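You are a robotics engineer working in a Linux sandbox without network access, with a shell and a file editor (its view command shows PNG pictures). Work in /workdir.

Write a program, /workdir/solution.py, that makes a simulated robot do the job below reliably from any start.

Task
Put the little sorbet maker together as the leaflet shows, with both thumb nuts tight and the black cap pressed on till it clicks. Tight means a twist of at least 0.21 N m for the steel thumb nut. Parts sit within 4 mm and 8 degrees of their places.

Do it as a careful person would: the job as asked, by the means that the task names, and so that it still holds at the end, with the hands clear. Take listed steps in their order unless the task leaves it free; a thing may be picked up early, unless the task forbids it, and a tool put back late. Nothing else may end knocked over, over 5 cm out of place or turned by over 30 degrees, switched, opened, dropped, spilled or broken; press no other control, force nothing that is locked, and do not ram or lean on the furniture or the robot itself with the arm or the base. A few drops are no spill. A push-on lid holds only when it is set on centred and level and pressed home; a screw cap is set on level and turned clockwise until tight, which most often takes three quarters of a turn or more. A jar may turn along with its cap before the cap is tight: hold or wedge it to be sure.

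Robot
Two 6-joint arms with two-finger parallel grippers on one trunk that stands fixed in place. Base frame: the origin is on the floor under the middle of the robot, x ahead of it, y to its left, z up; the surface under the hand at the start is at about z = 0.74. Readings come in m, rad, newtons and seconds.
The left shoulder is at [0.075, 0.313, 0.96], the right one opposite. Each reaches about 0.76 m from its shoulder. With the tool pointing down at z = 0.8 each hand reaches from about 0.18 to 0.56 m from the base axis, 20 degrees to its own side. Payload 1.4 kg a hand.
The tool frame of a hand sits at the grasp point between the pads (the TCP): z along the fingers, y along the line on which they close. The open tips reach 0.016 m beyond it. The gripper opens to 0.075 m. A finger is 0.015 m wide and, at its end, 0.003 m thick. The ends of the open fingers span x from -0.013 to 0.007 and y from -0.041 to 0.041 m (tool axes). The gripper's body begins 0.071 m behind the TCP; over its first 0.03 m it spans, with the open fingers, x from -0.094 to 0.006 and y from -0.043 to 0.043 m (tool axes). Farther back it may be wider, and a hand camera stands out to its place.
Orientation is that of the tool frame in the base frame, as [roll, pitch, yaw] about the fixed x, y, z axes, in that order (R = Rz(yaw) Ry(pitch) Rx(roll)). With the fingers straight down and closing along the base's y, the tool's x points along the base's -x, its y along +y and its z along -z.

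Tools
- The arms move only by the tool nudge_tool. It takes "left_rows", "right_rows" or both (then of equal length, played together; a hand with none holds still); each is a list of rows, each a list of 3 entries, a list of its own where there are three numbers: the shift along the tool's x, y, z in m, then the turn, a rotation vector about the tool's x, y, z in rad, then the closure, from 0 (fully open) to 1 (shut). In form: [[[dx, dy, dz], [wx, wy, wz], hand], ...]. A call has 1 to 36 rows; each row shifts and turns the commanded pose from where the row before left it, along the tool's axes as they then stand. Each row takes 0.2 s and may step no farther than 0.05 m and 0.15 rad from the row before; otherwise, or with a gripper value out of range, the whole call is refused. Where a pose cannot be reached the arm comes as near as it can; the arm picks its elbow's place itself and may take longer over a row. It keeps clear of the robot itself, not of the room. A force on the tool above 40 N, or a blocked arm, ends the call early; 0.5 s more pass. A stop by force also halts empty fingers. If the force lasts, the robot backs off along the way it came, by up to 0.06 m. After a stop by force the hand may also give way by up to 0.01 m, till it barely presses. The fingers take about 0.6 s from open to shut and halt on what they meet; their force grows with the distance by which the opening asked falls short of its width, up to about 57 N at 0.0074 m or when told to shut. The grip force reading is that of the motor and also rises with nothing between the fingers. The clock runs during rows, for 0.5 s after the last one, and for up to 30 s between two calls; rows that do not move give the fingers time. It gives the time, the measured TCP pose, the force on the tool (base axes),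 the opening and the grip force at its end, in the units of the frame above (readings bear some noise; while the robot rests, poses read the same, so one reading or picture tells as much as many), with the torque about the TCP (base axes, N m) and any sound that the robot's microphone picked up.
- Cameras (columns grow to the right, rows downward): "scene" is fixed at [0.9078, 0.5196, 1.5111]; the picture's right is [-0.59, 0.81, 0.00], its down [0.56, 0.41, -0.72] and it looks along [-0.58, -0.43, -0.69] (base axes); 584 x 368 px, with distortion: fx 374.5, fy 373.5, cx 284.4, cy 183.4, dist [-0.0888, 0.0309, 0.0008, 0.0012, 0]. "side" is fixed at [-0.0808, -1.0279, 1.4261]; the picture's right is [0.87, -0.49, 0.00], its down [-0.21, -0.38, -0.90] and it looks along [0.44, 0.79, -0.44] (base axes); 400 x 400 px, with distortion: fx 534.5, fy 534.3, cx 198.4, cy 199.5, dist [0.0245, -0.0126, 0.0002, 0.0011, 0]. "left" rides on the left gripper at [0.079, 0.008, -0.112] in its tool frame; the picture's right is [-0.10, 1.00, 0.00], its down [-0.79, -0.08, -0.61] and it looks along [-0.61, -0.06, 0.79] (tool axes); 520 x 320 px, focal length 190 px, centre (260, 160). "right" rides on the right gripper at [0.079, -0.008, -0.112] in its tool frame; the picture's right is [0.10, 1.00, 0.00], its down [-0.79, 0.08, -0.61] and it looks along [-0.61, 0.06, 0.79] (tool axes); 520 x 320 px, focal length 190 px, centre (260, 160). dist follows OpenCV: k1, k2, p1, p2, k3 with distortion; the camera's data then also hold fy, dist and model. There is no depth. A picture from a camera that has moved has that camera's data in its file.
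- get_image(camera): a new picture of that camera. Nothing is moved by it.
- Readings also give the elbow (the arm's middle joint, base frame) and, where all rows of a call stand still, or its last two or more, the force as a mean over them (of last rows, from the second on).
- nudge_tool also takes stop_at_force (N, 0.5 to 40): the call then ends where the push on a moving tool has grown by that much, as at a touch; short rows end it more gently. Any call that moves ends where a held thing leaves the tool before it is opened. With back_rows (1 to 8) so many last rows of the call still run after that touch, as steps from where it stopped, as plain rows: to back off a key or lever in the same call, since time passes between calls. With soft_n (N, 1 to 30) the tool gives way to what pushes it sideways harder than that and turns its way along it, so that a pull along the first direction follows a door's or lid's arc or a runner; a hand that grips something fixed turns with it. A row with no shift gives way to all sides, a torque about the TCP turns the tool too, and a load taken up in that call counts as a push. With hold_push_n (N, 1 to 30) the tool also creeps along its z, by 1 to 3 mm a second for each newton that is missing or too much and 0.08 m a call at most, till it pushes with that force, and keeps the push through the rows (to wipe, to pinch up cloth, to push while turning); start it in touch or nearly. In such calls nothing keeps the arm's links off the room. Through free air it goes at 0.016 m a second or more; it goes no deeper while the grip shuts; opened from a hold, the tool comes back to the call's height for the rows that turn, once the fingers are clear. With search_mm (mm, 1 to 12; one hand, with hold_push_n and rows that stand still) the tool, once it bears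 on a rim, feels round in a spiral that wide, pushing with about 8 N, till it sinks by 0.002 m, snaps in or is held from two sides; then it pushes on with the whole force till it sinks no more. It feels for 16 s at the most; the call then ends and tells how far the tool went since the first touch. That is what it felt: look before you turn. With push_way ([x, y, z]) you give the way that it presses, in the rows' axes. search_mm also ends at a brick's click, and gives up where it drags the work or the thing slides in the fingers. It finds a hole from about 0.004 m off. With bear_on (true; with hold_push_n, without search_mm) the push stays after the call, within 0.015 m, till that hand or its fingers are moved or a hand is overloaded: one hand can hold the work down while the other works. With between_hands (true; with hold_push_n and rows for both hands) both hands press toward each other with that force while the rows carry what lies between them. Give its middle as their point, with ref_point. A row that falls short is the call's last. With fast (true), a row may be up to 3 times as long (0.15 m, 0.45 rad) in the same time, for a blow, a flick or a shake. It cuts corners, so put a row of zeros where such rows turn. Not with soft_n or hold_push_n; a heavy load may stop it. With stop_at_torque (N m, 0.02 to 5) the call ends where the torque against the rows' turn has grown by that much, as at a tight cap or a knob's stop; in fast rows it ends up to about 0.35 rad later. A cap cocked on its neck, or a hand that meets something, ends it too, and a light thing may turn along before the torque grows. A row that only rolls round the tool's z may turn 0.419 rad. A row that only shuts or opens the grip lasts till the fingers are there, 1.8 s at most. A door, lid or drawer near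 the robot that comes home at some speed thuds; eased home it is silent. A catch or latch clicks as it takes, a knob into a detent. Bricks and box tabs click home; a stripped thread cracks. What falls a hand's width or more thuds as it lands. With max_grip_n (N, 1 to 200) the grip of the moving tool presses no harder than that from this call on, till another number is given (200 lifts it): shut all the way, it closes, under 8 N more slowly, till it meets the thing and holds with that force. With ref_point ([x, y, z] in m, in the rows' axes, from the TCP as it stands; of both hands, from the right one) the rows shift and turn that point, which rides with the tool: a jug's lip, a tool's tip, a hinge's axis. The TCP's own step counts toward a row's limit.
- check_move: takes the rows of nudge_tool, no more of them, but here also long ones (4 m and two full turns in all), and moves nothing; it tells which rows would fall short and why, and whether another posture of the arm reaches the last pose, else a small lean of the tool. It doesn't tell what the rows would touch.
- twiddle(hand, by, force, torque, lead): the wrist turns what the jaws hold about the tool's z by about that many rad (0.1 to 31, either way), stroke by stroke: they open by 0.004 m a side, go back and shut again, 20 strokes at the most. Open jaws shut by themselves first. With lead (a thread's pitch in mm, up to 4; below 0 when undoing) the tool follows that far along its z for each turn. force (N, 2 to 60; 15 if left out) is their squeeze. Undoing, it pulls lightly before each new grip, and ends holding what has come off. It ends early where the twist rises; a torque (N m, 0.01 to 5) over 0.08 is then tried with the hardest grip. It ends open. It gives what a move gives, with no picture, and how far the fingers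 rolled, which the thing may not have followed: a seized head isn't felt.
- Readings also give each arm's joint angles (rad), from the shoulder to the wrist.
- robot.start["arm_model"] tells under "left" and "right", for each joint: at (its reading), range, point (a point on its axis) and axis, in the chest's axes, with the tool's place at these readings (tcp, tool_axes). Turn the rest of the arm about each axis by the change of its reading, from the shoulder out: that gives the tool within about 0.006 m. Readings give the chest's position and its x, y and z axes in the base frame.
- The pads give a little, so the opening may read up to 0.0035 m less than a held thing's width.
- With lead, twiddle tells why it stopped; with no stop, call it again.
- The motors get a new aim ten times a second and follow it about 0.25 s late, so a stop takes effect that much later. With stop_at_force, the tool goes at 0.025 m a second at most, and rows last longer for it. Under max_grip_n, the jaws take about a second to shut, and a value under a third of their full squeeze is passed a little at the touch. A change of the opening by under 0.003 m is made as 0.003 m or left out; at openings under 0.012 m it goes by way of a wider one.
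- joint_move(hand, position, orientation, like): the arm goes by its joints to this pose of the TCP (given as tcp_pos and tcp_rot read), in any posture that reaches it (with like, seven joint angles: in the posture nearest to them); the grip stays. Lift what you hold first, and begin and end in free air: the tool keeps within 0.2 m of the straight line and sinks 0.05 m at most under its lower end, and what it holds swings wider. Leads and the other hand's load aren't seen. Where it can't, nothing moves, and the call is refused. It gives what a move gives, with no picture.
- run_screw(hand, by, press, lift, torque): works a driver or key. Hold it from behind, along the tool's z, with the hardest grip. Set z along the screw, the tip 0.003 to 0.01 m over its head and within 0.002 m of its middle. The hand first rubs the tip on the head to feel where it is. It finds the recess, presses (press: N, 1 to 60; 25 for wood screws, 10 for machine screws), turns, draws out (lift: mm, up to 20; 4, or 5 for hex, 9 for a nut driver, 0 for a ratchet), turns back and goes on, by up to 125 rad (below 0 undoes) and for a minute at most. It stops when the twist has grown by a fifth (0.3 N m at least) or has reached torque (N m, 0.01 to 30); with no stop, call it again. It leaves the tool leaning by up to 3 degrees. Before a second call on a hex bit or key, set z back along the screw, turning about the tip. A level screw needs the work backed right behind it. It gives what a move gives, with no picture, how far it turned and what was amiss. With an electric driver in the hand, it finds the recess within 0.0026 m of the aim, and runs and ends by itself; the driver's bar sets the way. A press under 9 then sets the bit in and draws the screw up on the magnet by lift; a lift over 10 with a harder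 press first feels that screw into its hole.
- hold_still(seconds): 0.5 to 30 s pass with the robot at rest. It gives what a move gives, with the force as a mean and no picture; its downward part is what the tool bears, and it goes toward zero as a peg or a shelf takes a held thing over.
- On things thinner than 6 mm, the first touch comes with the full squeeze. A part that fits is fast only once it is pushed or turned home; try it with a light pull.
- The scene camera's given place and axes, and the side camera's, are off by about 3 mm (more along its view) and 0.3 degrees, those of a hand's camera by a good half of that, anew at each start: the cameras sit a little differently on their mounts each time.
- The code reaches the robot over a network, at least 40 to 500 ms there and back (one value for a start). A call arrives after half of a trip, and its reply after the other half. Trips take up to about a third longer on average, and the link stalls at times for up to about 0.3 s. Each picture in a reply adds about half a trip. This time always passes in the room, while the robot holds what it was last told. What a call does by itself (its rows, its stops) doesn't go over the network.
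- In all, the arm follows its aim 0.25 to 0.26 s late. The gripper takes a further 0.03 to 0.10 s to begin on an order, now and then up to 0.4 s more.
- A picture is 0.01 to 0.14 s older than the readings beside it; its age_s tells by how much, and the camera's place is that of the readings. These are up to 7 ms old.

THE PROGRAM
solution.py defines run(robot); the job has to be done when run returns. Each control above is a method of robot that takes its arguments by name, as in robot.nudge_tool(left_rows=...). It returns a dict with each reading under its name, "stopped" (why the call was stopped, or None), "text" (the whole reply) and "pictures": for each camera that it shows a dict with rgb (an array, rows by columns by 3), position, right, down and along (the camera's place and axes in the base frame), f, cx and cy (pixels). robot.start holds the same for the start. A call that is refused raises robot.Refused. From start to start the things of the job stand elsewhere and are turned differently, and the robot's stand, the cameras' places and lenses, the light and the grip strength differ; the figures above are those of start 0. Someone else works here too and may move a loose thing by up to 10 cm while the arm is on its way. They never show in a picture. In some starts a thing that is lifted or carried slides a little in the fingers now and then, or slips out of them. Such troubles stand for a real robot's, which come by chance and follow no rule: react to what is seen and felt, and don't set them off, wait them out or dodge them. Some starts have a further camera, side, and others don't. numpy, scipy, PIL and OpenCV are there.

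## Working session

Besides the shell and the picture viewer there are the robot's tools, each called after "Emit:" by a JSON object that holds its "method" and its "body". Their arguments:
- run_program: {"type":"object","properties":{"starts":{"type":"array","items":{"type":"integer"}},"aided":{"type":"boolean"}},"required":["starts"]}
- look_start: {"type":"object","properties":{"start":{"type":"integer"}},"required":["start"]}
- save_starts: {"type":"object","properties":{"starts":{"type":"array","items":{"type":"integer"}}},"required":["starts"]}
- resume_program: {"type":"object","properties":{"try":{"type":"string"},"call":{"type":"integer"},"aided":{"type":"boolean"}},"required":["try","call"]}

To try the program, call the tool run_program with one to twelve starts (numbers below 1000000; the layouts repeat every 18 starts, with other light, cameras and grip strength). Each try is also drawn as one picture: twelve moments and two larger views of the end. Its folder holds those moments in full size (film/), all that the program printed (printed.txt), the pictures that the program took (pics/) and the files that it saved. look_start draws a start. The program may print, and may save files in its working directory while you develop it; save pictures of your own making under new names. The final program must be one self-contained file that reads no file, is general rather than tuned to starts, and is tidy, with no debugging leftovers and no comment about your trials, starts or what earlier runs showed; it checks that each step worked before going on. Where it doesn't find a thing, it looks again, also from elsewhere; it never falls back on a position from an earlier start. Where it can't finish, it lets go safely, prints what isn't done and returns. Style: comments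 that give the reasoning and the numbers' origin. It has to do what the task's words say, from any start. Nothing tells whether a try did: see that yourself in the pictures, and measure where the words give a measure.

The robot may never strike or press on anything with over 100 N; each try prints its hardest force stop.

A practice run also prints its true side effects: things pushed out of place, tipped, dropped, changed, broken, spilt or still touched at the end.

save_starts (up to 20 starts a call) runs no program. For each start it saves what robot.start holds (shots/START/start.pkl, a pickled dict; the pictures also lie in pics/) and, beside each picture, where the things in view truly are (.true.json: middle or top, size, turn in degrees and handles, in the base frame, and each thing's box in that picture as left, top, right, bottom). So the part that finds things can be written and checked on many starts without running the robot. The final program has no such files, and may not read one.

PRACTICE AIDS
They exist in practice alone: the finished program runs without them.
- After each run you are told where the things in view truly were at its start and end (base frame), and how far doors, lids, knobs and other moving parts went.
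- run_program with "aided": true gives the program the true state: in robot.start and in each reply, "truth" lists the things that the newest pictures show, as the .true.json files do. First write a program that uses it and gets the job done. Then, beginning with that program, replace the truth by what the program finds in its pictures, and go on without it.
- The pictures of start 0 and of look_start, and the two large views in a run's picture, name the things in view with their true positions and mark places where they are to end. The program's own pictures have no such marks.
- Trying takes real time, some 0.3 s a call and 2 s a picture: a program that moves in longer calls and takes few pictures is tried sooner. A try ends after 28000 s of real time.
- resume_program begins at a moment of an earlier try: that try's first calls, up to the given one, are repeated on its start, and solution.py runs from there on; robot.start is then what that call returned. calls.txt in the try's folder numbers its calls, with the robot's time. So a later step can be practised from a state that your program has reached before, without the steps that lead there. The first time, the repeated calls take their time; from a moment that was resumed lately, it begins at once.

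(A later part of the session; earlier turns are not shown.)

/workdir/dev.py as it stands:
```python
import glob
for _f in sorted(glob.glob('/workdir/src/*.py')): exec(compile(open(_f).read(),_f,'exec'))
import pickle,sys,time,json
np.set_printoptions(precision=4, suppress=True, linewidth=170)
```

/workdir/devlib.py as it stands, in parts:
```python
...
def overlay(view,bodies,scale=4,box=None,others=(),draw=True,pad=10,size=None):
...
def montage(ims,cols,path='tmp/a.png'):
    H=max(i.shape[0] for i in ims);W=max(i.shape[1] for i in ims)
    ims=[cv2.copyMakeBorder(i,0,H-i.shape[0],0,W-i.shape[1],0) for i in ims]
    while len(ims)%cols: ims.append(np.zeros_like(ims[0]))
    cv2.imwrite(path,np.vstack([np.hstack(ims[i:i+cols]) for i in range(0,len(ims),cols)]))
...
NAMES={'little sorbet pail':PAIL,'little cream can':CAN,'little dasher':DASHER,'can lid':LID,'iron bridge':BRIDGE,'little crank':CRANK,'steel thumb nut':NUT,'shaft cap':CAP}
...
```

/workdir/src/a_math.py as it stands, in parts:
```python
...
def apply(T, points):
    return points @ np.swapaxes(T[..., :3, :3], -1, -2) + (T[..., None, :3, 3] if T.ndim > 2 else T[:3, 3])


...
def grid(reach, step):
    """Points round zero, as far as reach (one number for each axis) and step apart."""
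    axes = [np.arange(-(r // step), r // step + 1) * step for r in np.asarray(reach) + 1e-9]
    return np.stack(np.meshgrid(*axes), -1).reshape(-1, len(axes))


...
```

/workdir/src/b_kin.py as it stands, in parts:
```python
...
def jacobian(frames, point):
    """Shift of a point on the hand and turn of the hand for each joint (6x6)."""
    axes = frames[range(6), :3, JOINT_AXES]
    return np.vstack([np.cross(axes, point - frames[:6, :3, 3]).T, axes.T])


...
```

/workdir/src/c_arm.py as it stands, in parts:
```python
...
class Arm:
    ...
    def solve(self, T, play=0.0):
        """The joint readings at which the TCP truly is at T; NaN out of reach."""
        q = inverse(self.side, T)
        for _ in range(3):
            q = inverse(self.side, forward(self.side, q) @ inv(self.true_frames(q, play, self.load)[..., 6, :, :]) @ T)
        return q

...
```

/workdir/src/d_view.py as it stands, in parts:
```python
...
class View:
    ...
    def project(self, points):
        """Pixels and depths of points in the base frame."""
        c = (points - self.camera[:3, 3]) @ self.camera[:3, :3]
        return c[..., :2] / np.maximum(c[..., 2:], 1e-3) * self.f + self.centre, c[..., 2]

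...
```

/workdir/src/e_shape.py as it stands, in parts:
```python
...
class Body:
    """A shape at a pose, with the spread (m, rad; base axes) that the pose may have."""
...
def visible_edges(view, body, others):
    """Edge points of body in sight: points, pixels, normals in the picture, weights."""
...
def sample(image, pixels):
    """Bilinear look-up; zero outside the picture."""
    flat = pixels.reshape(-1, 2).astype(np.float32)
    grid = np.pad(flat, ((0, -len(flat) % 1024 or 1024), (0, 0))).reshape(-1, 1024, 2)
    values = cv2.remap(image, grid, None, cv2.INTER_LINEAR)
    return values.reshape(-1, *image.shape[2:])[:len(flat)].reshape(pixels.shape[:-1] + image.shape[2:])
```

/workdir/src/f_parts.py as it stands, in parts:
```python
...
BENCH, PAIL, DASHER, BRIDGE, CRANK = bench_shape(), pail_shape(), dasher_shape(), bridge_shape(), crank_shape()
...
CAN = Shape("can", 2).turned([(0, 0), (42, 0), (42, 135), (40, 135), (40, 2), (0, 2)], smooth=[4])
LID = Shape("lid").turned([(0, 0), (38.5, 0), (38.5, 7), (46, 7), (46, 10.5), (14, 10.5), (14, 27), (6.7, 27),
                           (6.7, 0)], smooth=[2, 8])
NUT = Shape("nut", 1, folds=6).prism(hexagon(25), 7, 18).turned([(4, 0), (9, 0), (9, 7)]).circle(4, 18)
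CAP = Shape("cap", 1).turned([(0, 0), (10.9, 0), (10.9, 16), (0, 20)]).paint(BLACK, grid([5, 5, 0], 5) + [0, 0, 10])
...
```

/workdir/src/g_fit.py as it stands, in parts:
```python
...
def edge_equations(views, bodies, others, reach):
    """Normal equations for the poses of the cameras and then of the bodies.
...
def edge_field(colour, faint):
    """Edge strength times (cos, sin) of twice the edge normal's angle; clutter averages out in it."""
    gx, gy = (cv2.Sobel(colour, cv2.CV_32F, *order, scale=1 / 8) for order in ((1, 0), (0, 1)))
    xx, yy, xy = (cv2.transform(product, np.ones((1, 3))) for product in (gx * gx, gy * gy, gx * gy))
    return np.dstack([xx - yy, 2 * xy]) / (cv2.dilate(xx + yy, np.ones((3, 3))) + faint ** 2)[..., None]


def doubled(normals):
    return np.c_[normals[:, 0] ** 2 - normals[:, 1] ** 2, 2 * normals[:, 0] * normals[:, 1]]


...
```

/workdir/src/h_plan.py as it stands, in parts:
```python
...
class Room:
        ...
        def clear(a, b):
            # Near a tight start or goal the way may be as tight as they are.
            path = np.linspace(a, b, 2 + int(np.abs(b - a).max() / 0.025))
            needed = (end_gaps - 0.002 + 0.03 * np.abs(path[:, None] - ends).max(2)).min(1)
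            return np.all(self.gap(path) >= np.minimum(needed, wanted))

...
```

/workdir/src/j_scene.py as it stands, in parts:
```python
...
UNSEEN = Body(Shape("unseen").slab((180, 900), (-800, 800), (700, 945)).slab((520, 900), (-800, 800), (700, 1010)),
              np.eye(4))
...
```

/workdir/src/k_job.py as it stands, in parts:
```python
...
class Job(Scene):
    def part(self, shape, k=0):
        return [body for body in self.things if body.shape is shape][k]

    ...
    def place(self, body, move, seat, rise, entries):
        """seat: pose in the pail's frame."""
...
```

View /workdir/runs/014_start9/film.png

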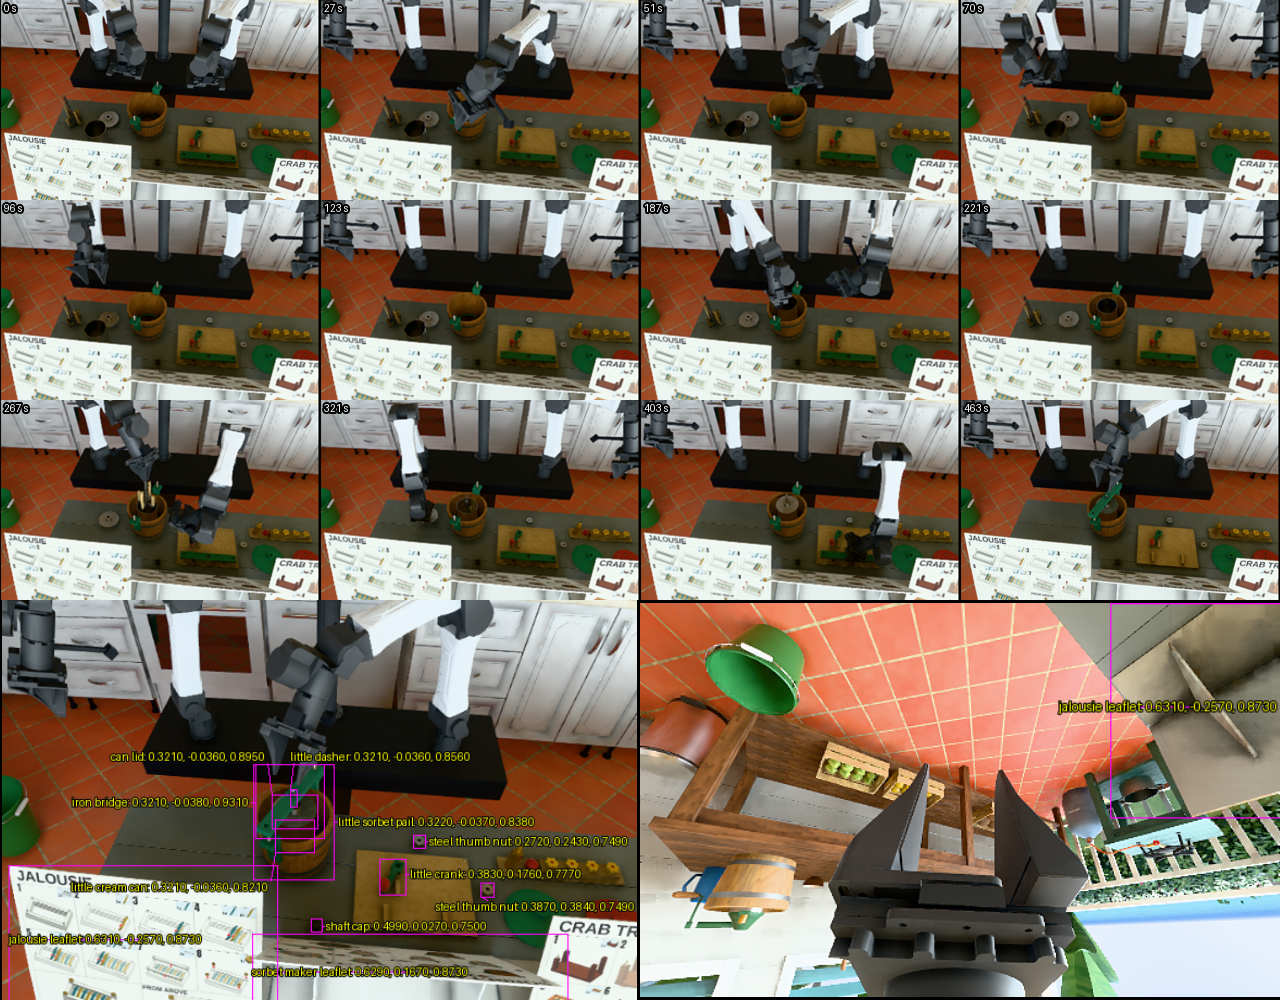

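```bash
cd /workdir
cat > tmp/r1.py <<'E'
import sys; sys.path.insert(0,'/workdir')
from devlib import *
st,log=pickle.load(open(sys.argv[1]+'/log.pkl','rb'))
last={}
for i,(n,k,r) in enumerate(log,1):
    if n=='get_image':
        for t in r.get('truth',[]):
            if t['name'] in NAMES and t['name']!='steel thumb nut':
                key=(tuple(t['centre']),t.get('yaw_deg'),tuple(t.get('size',[])))
                if last.get(t['name'])!=key:
                    last[t['name']]=key; print(i,{a:b for a,b in t.items() if a not in('box',)})
E
python3 tmp/r1.py runs/014_start9 | cut -c1-260 | tail -60; head -5 runs/014_start9/calls.txt | cut -c1-200
```

```text
4 {'name': 'little sorbet pail', 'centre': [0.322, -0.036, 0.838], 'size': [0.226, 0.162, 0.197], 'yaw': 160.0, 'tilt': 0, 'foot_top_z': [0.74, 0.937]}
4 {'name': 'little cream can', 'centre': [0.446, -0.223, 0.807], 'size': [0.084, 0.084, 0.135], 'yaw': -105.0, 'tilt': 0, 'foot_top_z': [0.74, 0.875]}
4 {'name': 'little dasher', 'centre': [0.339, -0.375, 0.838], 'size': [0.073, 0.073, 0.196], 'yaw': -116.0, 'tilt': 0, 'foot_top_z': [0.74, 0.936]}
4 {'name': 'can lid', 'centre': [0.308, -0.221, 0.753], 'size': [0.092, 0.092, 0.027], 'yaw': -98.0, 'tilt': 0, 'foot_top_z': [0.74, 0.767]}
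4 {'name': 'iron bridge', 'centre': [0.465, 0.227, 0.766], 'size': [0.224, 0.03, 0.012], 'yaw': -90.0, 'tilt': 0, 'foot_top_z': [0.76, 0.772]}
4 {'name': 'little crank', 'centre': [0.383, 0.176, 0.777], 'size': [0.089, 0.024, 0.066], 'yaw': -27.0, 'tilt': 9, 'foot_top_z': [0.738, 0.817]}
4 {'name': 'shaft cap', 'centre': [0.499, 0.027, 0.75], 'size': [0.022, 0.022, 0.02], 'yaw': -119.0, 'tilt': 0, 'foot_top_z': [0.74, 0.76]}
63 {'name': 'little cream can', 'centre': [0.318, -0.042, 0.967], 'size': [0.084, 0.084, 0.135], 'yaw': -36.0, 'tilt': 2, 'foot_top_z': [0.898, 1.037]}
71 {'name': 'little cream can', 'centre': [0.322, -0.037, 0.84], 'size': [0.084, 0.084, 0.135], 'yaw': -36.0, 'tilt': 1, 'foot_top_z': [0.772, 0.908]}
81 {'name': 'little cream can', 'centre': [0.322, -0.036, 0.821], 'size': [0.084, 0.084, 0.135], 'yaw': -36.0, 'tilt': 0, 'foot_top_z': [0.754, 0.889]}
102 {'name': 'little dasher', 'centre': [0.322, -0.037, 1.005], 'size': [0.073, 0.073, 0.196], 'yaw': -21.0, 'tilt': 2, 'foot_top_z': [0.906, 1.104]}
111 {'name': 'little dasher', 'centre': [0.322, -0.038, 0.994], 'size': [0.073, 0.073, 0.196], 'yaw': -20.0, 'tilt': 0, 'foot_top_z': [0.896, 1.092]}
121 {'name': 'little dasher', 'centre': [0.322, -0.037, 0.856], 'size': [0.073, 0.073, 0.196], 'yaw': -20.0, 'tilt': 0, 'foot_top_z': [0.758, 0.954]}
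126 {'name': 'little dasher', 'centre': [0.323, -0.036, 0.856], 'size': [0.073, 0.073, 0.196], 'yaw': -22.0, 'tilt': 0, 'foot_top_z': [0.758, 0.954]}
141 {'name': 'can lid', 'centre': [0.324, -0.038, 0.982], 'size': [0.092, 0.092, 0.027], 'yaw': -163.0, 'tilt': 0, 'foot_top_z': [0.968, 0.996]}
150 {'name': 'can lid', 'centre': [0.321, -0.036, 0.971], 'size': [0.092, 0.092, 0.027], 'yaw': -163.0, 'tilt': 2, 'foot_top_z': [0.956, 0.986]}
163 {'name': 'little cream can', 'centre': [0.321, -0.033, 0.823], 'size': [0.084, 0.084, 0.135], 'yaw': -36.0, 'tilt': 2, 'foot_top_z': [0.753, 0.892]}
163 {'name': 'little dasher', 'centre': [0.32, -0.032, 0.857], 'size': [0.073, 0.073, 0.196], 'yaw': -21.0, 'tilt': 2, 'foot_top_z': [0.757, 0.957]}
163 {'name': 'can lid', 'centre': [0.319, -0.03, 0.901], 'size': [0.092, 0.092, 0.027], 'yaw': -163.0, 'tilt': 3, 'foot_top_z': [0.884, 0.917]}
168 {'name': 'little cream can', 'centre': [0.321, -0.036, 0.821], 'size': [0.084, 0.084, 0.135], 'yaw': -37.0, 'tilt': 0, 'foot_top_z': [0.754, 0.889]}
168 {'name': 'little dasher', 'centre': [0.321, -0.035, 0.856], 'size': [0.073, 0.073, 0.196], 'yaw': -22.0, 'tilt': 0, 'foot_top_z': [0.758, 0.954]}
168 {'name': 'can lid', 'centre': [0.321, -0.035, 0.899], 'size': [0.092, 0.092, 0.027], 'yaw': -163.0, 'tilt': 5, 'foot_top_z': [0.881, 0.918]}
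182 {'name': 'little cream can', 'centre': [0.318, -0.039, 0.824], 'size': [0.084, 0.084, 0.135], 'yaw': -36.0, 'tilt': 3, 'foot_top_z': [0.753, 0.894]}
182 {'name': 'little dasher', 'centre': [0.316, -0.041, 0.858], 'size': [0.073, 0.073, 0.196], 'yaw': -24.0, 'tilt': 5, 'foot_top_z': [0.757, 0.96]}
182 {'name': 'can lid', 'centre': [0.314, -0.042, 0.897], 'size': [0.092, 0.092, 0.027], 'yaw': -164.0, 'tilt': 3, 'foot_top_z': [0.88, 0.914]}
182 {'name': 'iron bridge', 'centre': [0.319, -0.025, 0.962], 'size': [0.224, 0.03, 0.012], 'yaw': -21.0, 'tilt': 5, 'foot_top_z': [0.948, 0.975]}
191 {'name': 'little cream can', 'centre': [0.321, -0.036, 0.821], 'size': [0.084, 0.084, 0.135], 'yaw': -36.0, 'tilt': 0, 'foot_top_z': [0.754, 0.889]}
191 {'name': 'little dasher', 'centre': [0.322, -0.035, 0.856], 'size': [0.073, 0.073, 0.196], 'yaw': -24.0, 'tilt': 0, 'foot_top_z': [0.758, 0.954]}
191 {'name': 'can lid', 'centre': [0.321, -0.036, 0.895], 'size': [0.092, 0.092, 0.027], 'yaw': -164.0, 'tilt': 0, 'foot_top_z': [0.882, 0.909]}
191 {'name': 'iron bridge', 'centre': [0.321, -0.036, 0.963], 'size': [0.224, 0.03, 0.012], 'yaw': -21.0, 'tilt': 1, 'foot_top_z': [0.956, 0.969]}
204 {'name': 'little sorbet pail', 'centre': [0.322, -0.037, 0.839], 'size': [0.226, 0.162, 0.197], 'yaw': 160.0, 'tilt': 0, 'foot_top_z': [0.74, 0.938]}
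204 {'name': 'little cream can', 'centre': [0.322, -0.036, 0.822], 'size': [0.084, 0.084, 0.135], 'yaw': -36.0, 'tilt': 0, 'foot_top_z': [0.754, 0.89]}
204 {'name': 'little dasher', 'centre': [0.322, -0.037, 0.857], 'size': [0.073, 0.073, 0.196], 'yaw': -24.0, 'tilt': 1, 'foot_top_z': [0.758, 0.955]}
204 {'name': 'can lid', 'centre': [0.322, -0.036, 0.896], 'size': [0.092, 0.092, 0.027], 'yaw': -163.0, 'tilt': 0, 'foot_top_z': [0.882, 0.91]}
204 {'name': 'iron bridge', 'centre': [0.322, -0.04, 0.935], 'size': [0.224, 0.03, 0.012], 'yaw': -21.0, 'tilt': 5, 'foot_top_z': [0.92, 0.951]}
205 {'name': 'little cream can', 'centre': [0.321, -0.036, 0.822], 'size': [0.084, 0.084, 0.135], 'yaw': -36.0, 'tilt': 0, 'foot_top_z': [0.754, 0.89]}
205 {'name': 'little dasher', 'centre': [0.322, -0.037, 0.856], 'size': [0.073, 0.073, 0.196], 'yaw': -24.0, 'tilt': 1, 'foot_top_z': [0.758, 0.955]}
209 {'name': 'little sorbet pail', 'centre': [0.322, -0.037, 0.838], 'size': [0.226, 0.162, 0.197], 'yaw': 160.0, 'tilt': 0, 'foot_top_z': [0.74, 0.937]}
209 {'name': 'little cream can', 'centre': [0.321, -0.036, 0.821], 'size': [0.084, 0.084, 0.135], 'yaw': -36.0, 'tilt': 0, 'foot_top_z': [0.754, 0.889]}
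209 {'name': 'little dasher', 'centre': [0.321, -0.036, 0.856], 'size': [0.073, 0.073, 0.196], 'yaw': -24.0, 'tilt': 0, 'foot_top_z': [0.758, 0.954]}
209 {'name': 'can lid', 'centre': [0.321, -0.036, 0.895], 'size': [0.092, 0.092, 0.027], 'yaw': -163.0, 'tilt': 0, 'foot_top_z': [0.882, 0.909]}
209 {'name': 'iron bridge', 'centre': [0.321, -0.038, 0.931], 'size': [0.224, 0.03, 0.012], 'yaw': -21.0, 'tilt': 7, 'foot_top_z': [0.911, 0.951]}
1 4.6 s nudge_tool
2 10.1 s nudge_tool
3 13.7 s nudge_tool
4 13.8 s get_image
5 17.9 s nudge_tool
```

```bash
cd /workdir; cat >> devlib.py <<'E'
def _dev_unpickle(path,robot=None):
    SH={s.name:s for s in (BENCH,PAIL,CAN,DASHER,LID,BRIDGE,NUT,CRANK,CAP,UNSEEN.shape)}
    class U(pickle.Unpickler):
        def persistent_load(s,p): return robot if p[0]=='robot' else SH[p[1]] if p[0]=='shape' else globals()[p[1]]
    return U(open(path,'rb')).load()
def revive(v):
    smooth = cv2.GaussianBlur(v.rgb.astype(np.float32), (0, 0), 0.6)
    v.colour = cv2.cvtColor(smooth, cv2.COLOR_RGB2YCrCb) * np.float32([1, 1.5, 1.5])
    r, g, b = np.moveaxis(smooth, 2, 0)
    v.tints = np.clip(np.dstack([14 * (g - r) / (r + g + 20) - 0.7, 8 * (r - 2.2 * g) / (r + g + b + 20) - 0.25, 2.5 - smooth.max(2) / 35]), 0, 1)
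    v.field = cv2.GaussianBlur(edge_field(v.colour, v.faint) * v.clear[..., None], (0, 0), 0.8)
def shots_of(run):
    S=_dev_unpickle(f'/workdir/runs/{run}/shots.pkl')
    for s in S:
        for v in s[0]: revive(v)
    return S
E
cat > tmp/r2.py <<'E'
import sys; sys.path.insert(0,'/workdir')
from devlib import *
S=shots_of(sys.argv[1]); ims=[]
for k in map(int,sys.argv[2:]):
    V,B,O=S[k]
    for v in V:
        P=visible_edges(v,B[0],B[1:]+O)[1]
        lo=np.maximum(P.min(0)-15,0).astype(int); hi=np.minimum(P.max(0)+15,[520,320]).astype(int)
        for d in (False,True): ims.append(overlay(v,B,box=[*lo,*hi],others=O,size=450,draw=d))
montage(ims,4)
E
python3 tmp/r2.py 014_start9 8 9 11
```

```text
(no output)
```

View /workdir/tmp/a.png

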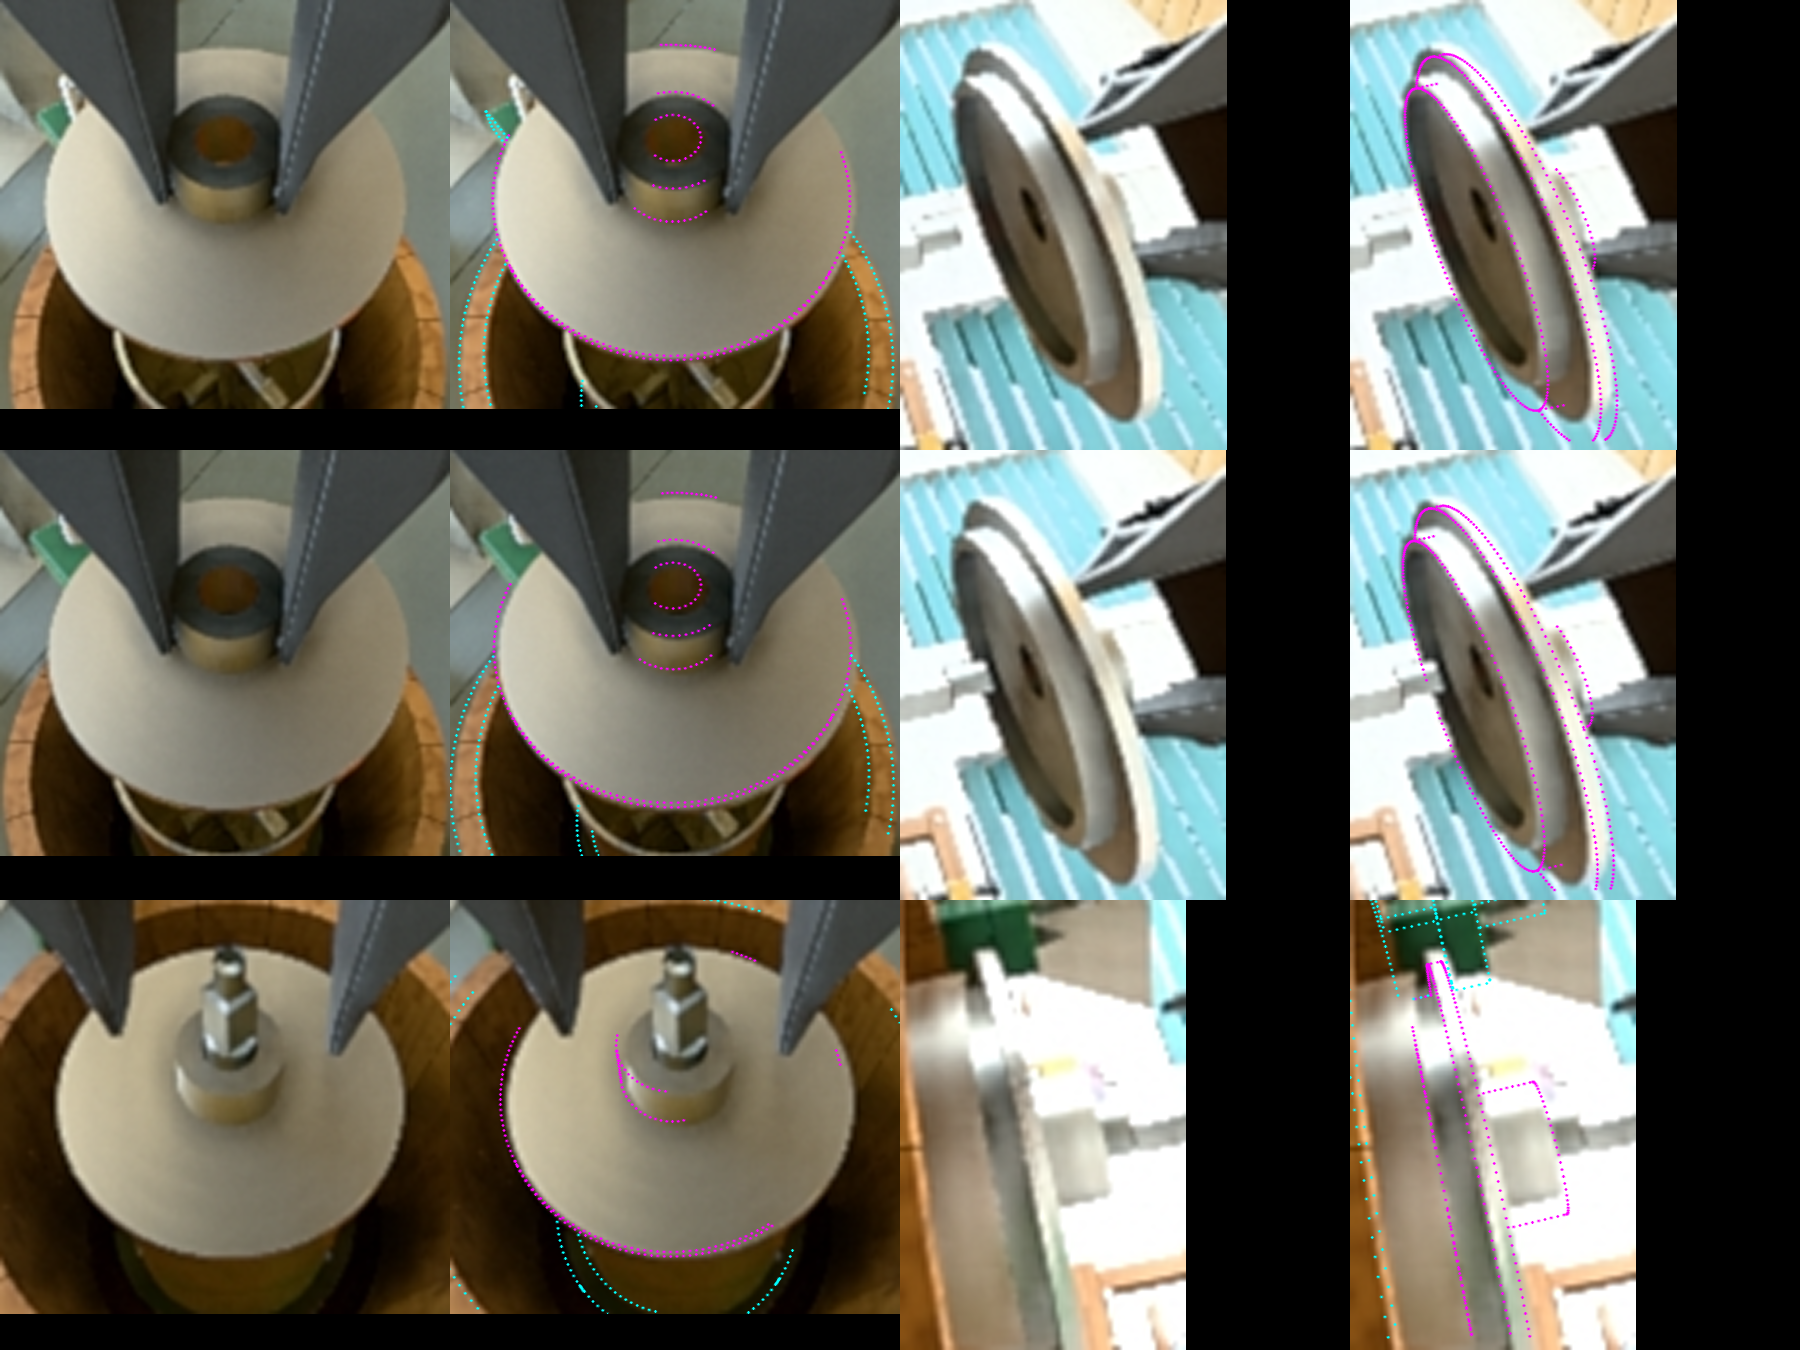

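```bash
cd /workdir; cat > tmp/r3.py <<'E'
import sys; sys.path.insert(0,'/workdir')
from devlib import *
import devlib
run='014_start9'
J=devlib._dev_unpickle(f'runs/{run}/state_survey.pkl')
pail=J.part(PAIL); bench=J.part(BENCH)
for a in J.arms: print(a.side, (a.errors.reshape(5,6)*1e3).round(1))
S=shots_of(run)
def anchor(v,bodies,others):
    # 2D search
    f=0;sc=np.zeros((41,41));sh=grid([20,20],1)
    for b in bodies:
        P,px,nr,w=visible_edges(v,b,[o for o in bodies+others if o is not b])
        sc+=((sample(v.field,px[None]+sh[:,None])*doubled(nr)).sum(2)@w).reshape(41,41)
    d=sh[sc.argmax()]
    rest=np.r_[0,0,0,v.camera[:3,:3]@[d[1]/v.f,-d[0]/v.f,0]]
    K=np.array([.003]*3+[.02]*3)**-2.
    for reach in (4,3,2,2,1.5,1,1,.8,.8):
        v.place(rest); H,g=edge_equations([v],bodies,others,reach)
        rest=rest-np.linalg.solve(H[:6,:6]*.1+np.diag(K),g[:6]*.1+K*rest)
    v.place(rest); return rest,d
ims=[]
for k,(V,B,O) in enumerate(S):
    for v in V:
        p=Body(PAIL,pail.pose); tool0=v.tool.copy()
        P=apply(pail.pose,np.array([0,0,.18])); u0=v.project(P)[0]; dist=v.project(P)[1]
        rest,d=anchor(v,[p],[B[0]]+O)
        Jc=jacobian(v.frames,v.camera[:3,3])
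        print(k,B[0].shape.name,v.arm.side,'q',v.q.round(2),'miss mm',((v.project(P)[0]-u0)*dist/v.f*1e3).round(1),'rest',(rest*1e3).round(1),'score %.2f %d'%(p.score,p.seen))
        if k in (0,4,8,12): ims.append(overlay(v,[p],scale=1.7,box=[0,0,520,320],others=[B[0]]+O))
montage(ims,2)
E
python3 tmp/r3.py
```

```text
left [[ -0.3   1.1 -33.1   2.1   4.2  -8.4]
 [  0.    1.5   5.9   2.7  22.7  45.5]
 [  1.4   0.1   2.3  -0.3   0.8  -0.1]
 [  0.6   0.7  -1.2  -2.5 -17.2  -0.1]
 [ -0.2  -0.5  -1.4  -1.    1.1   0.1]]
right [[ -3.3   4.  -37.4  32.1  18.7  76.3]
 [ -0.    1.3   5.7   4.3  18.2  26.8]
 [  0.6   0.2   1.7   0.7   0.5  -0.3]
 [  5.4  -4.7  -1.5  -3.4 -14.8  -0.3]
 [ -0.5  -1.8  -1.5   1.3   1.7   0.4]]
0 can right q [ 0.72  0.13 -0.06  1.1  -0.14  0.18] miss mm [-0.3  1. ] rest [-0.4 -1.1 -0.3  2.1  1.   3.2] score 0.67 189
0 can left q [-0.18  0.07  0.25  1.4  -0.56 -0.76] miss mm [ 0.5 -0.3] rest [-0.8  1.3 -0.6 -4.9 -3.4  1.7] score 0.66 371
1 can right q [ 0.75  0.18  0.4   0.58 -0.17  0.2 ] miss mm [-0.5  0.8] rest [-0.7 -1.9 -0.3  0.7 -0.7 10.5] score 0.58 501
1 can left q [-0.18  0.07  0.26  1.4  -0.56 -0.76] miss mm [ 0.8 -0.1] rest [-1.1  0.6 -0.  -3.  -4.1  1.8] score 0.65 363
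2 can right q [ 0.76  0.21  0.44  0.51 -0.18  0.2 ] miss mm [-1.7  0.5] rest [-1.8 -1.6 -0.7  2.3 -5.5 12.1] score 0.56 523
2 can left q [-0.18  0.07  0.26  1.4  -0.56 -0.76] miss mm [ 0.7 -0. ] rest [-0.6  0.7 -0.4 -3.7 -2.8  0.9] score 0.64 345
3 can right q [ 0.75  0.15  0.29  0.7  -0.18  0.19] miss mm [-0.8  0.1] rest [-1.3 -0.5  0.3  1.8 -2.   2.4] score 0.62 300
3 can left q [-0.18  0.07  0.26  1.4  -0.56 -0.76] miss mm [0.6 0. ] rest [-0.7  0.3 -0.3 -1.9 -4.5 -0.8] score 0.65 369
4 dasher right q [ 0.78  0.02 -0.02  0.95  0.09 -0.22] miss mm [0.1 0.7] rest [-0.6 -1.2  0.6 -0.1 -2.   1.7] score 0.65 93
4 dasher left q [-0.27  0.66 -0.26  1.21 -0.75 -0.04] miss mm [1.1 0.2] rest [ 0.   0.4 -0.7 -7.6 -4.1 -3.7] score 0.76 391
5 dasher right q [ 0.76 -0.02  0.07  0.87  0.12 -0.24] miss mm [-0.1  0.1] rest [-0.3 -0.8  0.8  0.4 -0.   1.2] score 0.59 107
5 dasher left q [-0.27  0.66 -0.26  1.21 -0.75 -0.04] miss mm [1.1 0.2] rest [ 0.   0.3 -0.7 -7.5 -3.5 -3.4] score 0.76 394
6 dasher right q [ 0.77  0.02  0.6   0.28  0.11 -0.22] miss mm [-0.4  0.2] rest [-1.2 -1.3 -0.2  1.7 -2.8  0.4] score 0.61 568
6 dasher left q [-0.27  0.66 -0.26  1.21 -0.75 -0.04] miss mm [1.4 0.9] rest [-0.2  0.  -0.7 -7.3 -3.9 -5.8] score 0.76 398
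7 dasher right q [ 0.78 -0.03  0.3   0.62  0.09 -0.2 ] miss mm [ 0.2 -0.3] rest [-0.1 -1.4  0.2  5.5 -1.5  2.4] score 0.58 236
7 dasher left q [-0.27  0.66 -0.26  1.21 -0.75 -0.04] miss mm [1.4 1. ] rest [-0.4 -0.  -0.8 -7.2 -4.1 -5.1] score 0.77 405
8 lid right q [ 0.69  0.34 -0.22  1.42  0.    1.76] miss mm [0.5 0.3] rest [-1.9  0.6 -0.7 -5.1 -3.5  9.1] score 0.75 264
8 lid left q [-0.13  0.51  1.05 -1.23 -1.15 -1.2 ] miss mm [0.1 6.9] rest [ -3.9   0.2   1.6   9.7  15.2 -10.3] score 0.69 342
9 lid right q [ 0.69  0.34 -0.17  1.38  0.03  1.76] miss mm [0.7 0.1] rest [-1.8  0.4 -0.6 -5.4 -3.   8.4] score 0.75 266
9 lid left q [-0.13  0.51  1.05 -1.23 -1.15 -1.2 ] miss mm [0.4 6.9] rest [-4.3  0.8  1.6  8.  15.7 -9.9] score 0.69 344
10 lid right q [0.69 0.35 0.11 1.07 0.05 1.76] miss mm [1.5 1.1] rest [-2.7  0.5  0.1 -2.4 -0.1  8.8] score 0.72 332
10 lid left q [-0.13  0.51  1.05 -1.24 -1.15 -1.2 ] miss mm [0.5 7.5] rest [ -4.5   0.5   1.6   8.1  16.7 -10.9] score 0.73 334
11 lid right q [ 0.69  0.33 -0.02  1.23  0.03  1.76] miss mm [1.1 0.8] rest [-2.5  0.1 -0.1 -1.5 -2.5  9.9] score 0.76 317
11 lid left q [-0.13  0.51  1.05 -1.24 -1.15 -1.2 ] miss mm [0.8 7.6] rest [ -4.5   0.9   1.5   7.1  15.1 -12. ] score 0.73 342
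12 bridge left q [-1.02  0.19  0.18  0.65  0.42 -0.52] miss mm [-0.5  0.4] rest [-0.6  0.4 -0.1  3.7 -2.6  0.6] score 0.78 136
12 bridge right q [ 0.11 -0.07  1.07 -0.45  1.01  0.08] miss mm [-2.1  2.4] rest [-1.1 -0.7 -1.7  2.9 -0.9  9.4] score 0.68 408
13 bridge left q [-1.02  0.17  0.24  0.53  0.4  -0.54] miss mm [-1.5  0.1] rest [ 0.4  0.9 -0.7 -5.3 -1.3  6. ] score 0.68 81
13 bridge right q [ 0.11 -0.08  1.08 -0.45  1.01  0.08] miss mm [-2.2  2.3] rest [-1.2 -0.6 -2.1  5.8  1.   9.1] score 0.68 410
14 bridge left q [-1.03  0.17  0.38  0.33  0.42 -0.53] miss mm [-0.4 -0.2] rest [-1.7  1.8  0.7 -3.7  0.7 -3.4] score 0.56 151
14 bridge right q [ 0.11 -0.07  1.08 -0.45  1.01  0.08] miss mm [-3.7  3.3] rest [-1.6 -0.  -1.9  2.3 -4.1 13.6] score 0.70 401
15 bridge left q [-0.99  0.12  0.16  0.58  0.36 -0.54] miss mm [ 0.  -1.6] rest [ 0.6 -0.5  0.9  2.5 -2.3 -1.2] score 0.84 124
15 bridge right q [ 0.11 -0.07  1.08 -0.46  1.01  0.08] miss mm [-2.7  2.5] rest [-1.4 -0.3 -1.8  4.6  0.7 10.7] score 0.71 401
```

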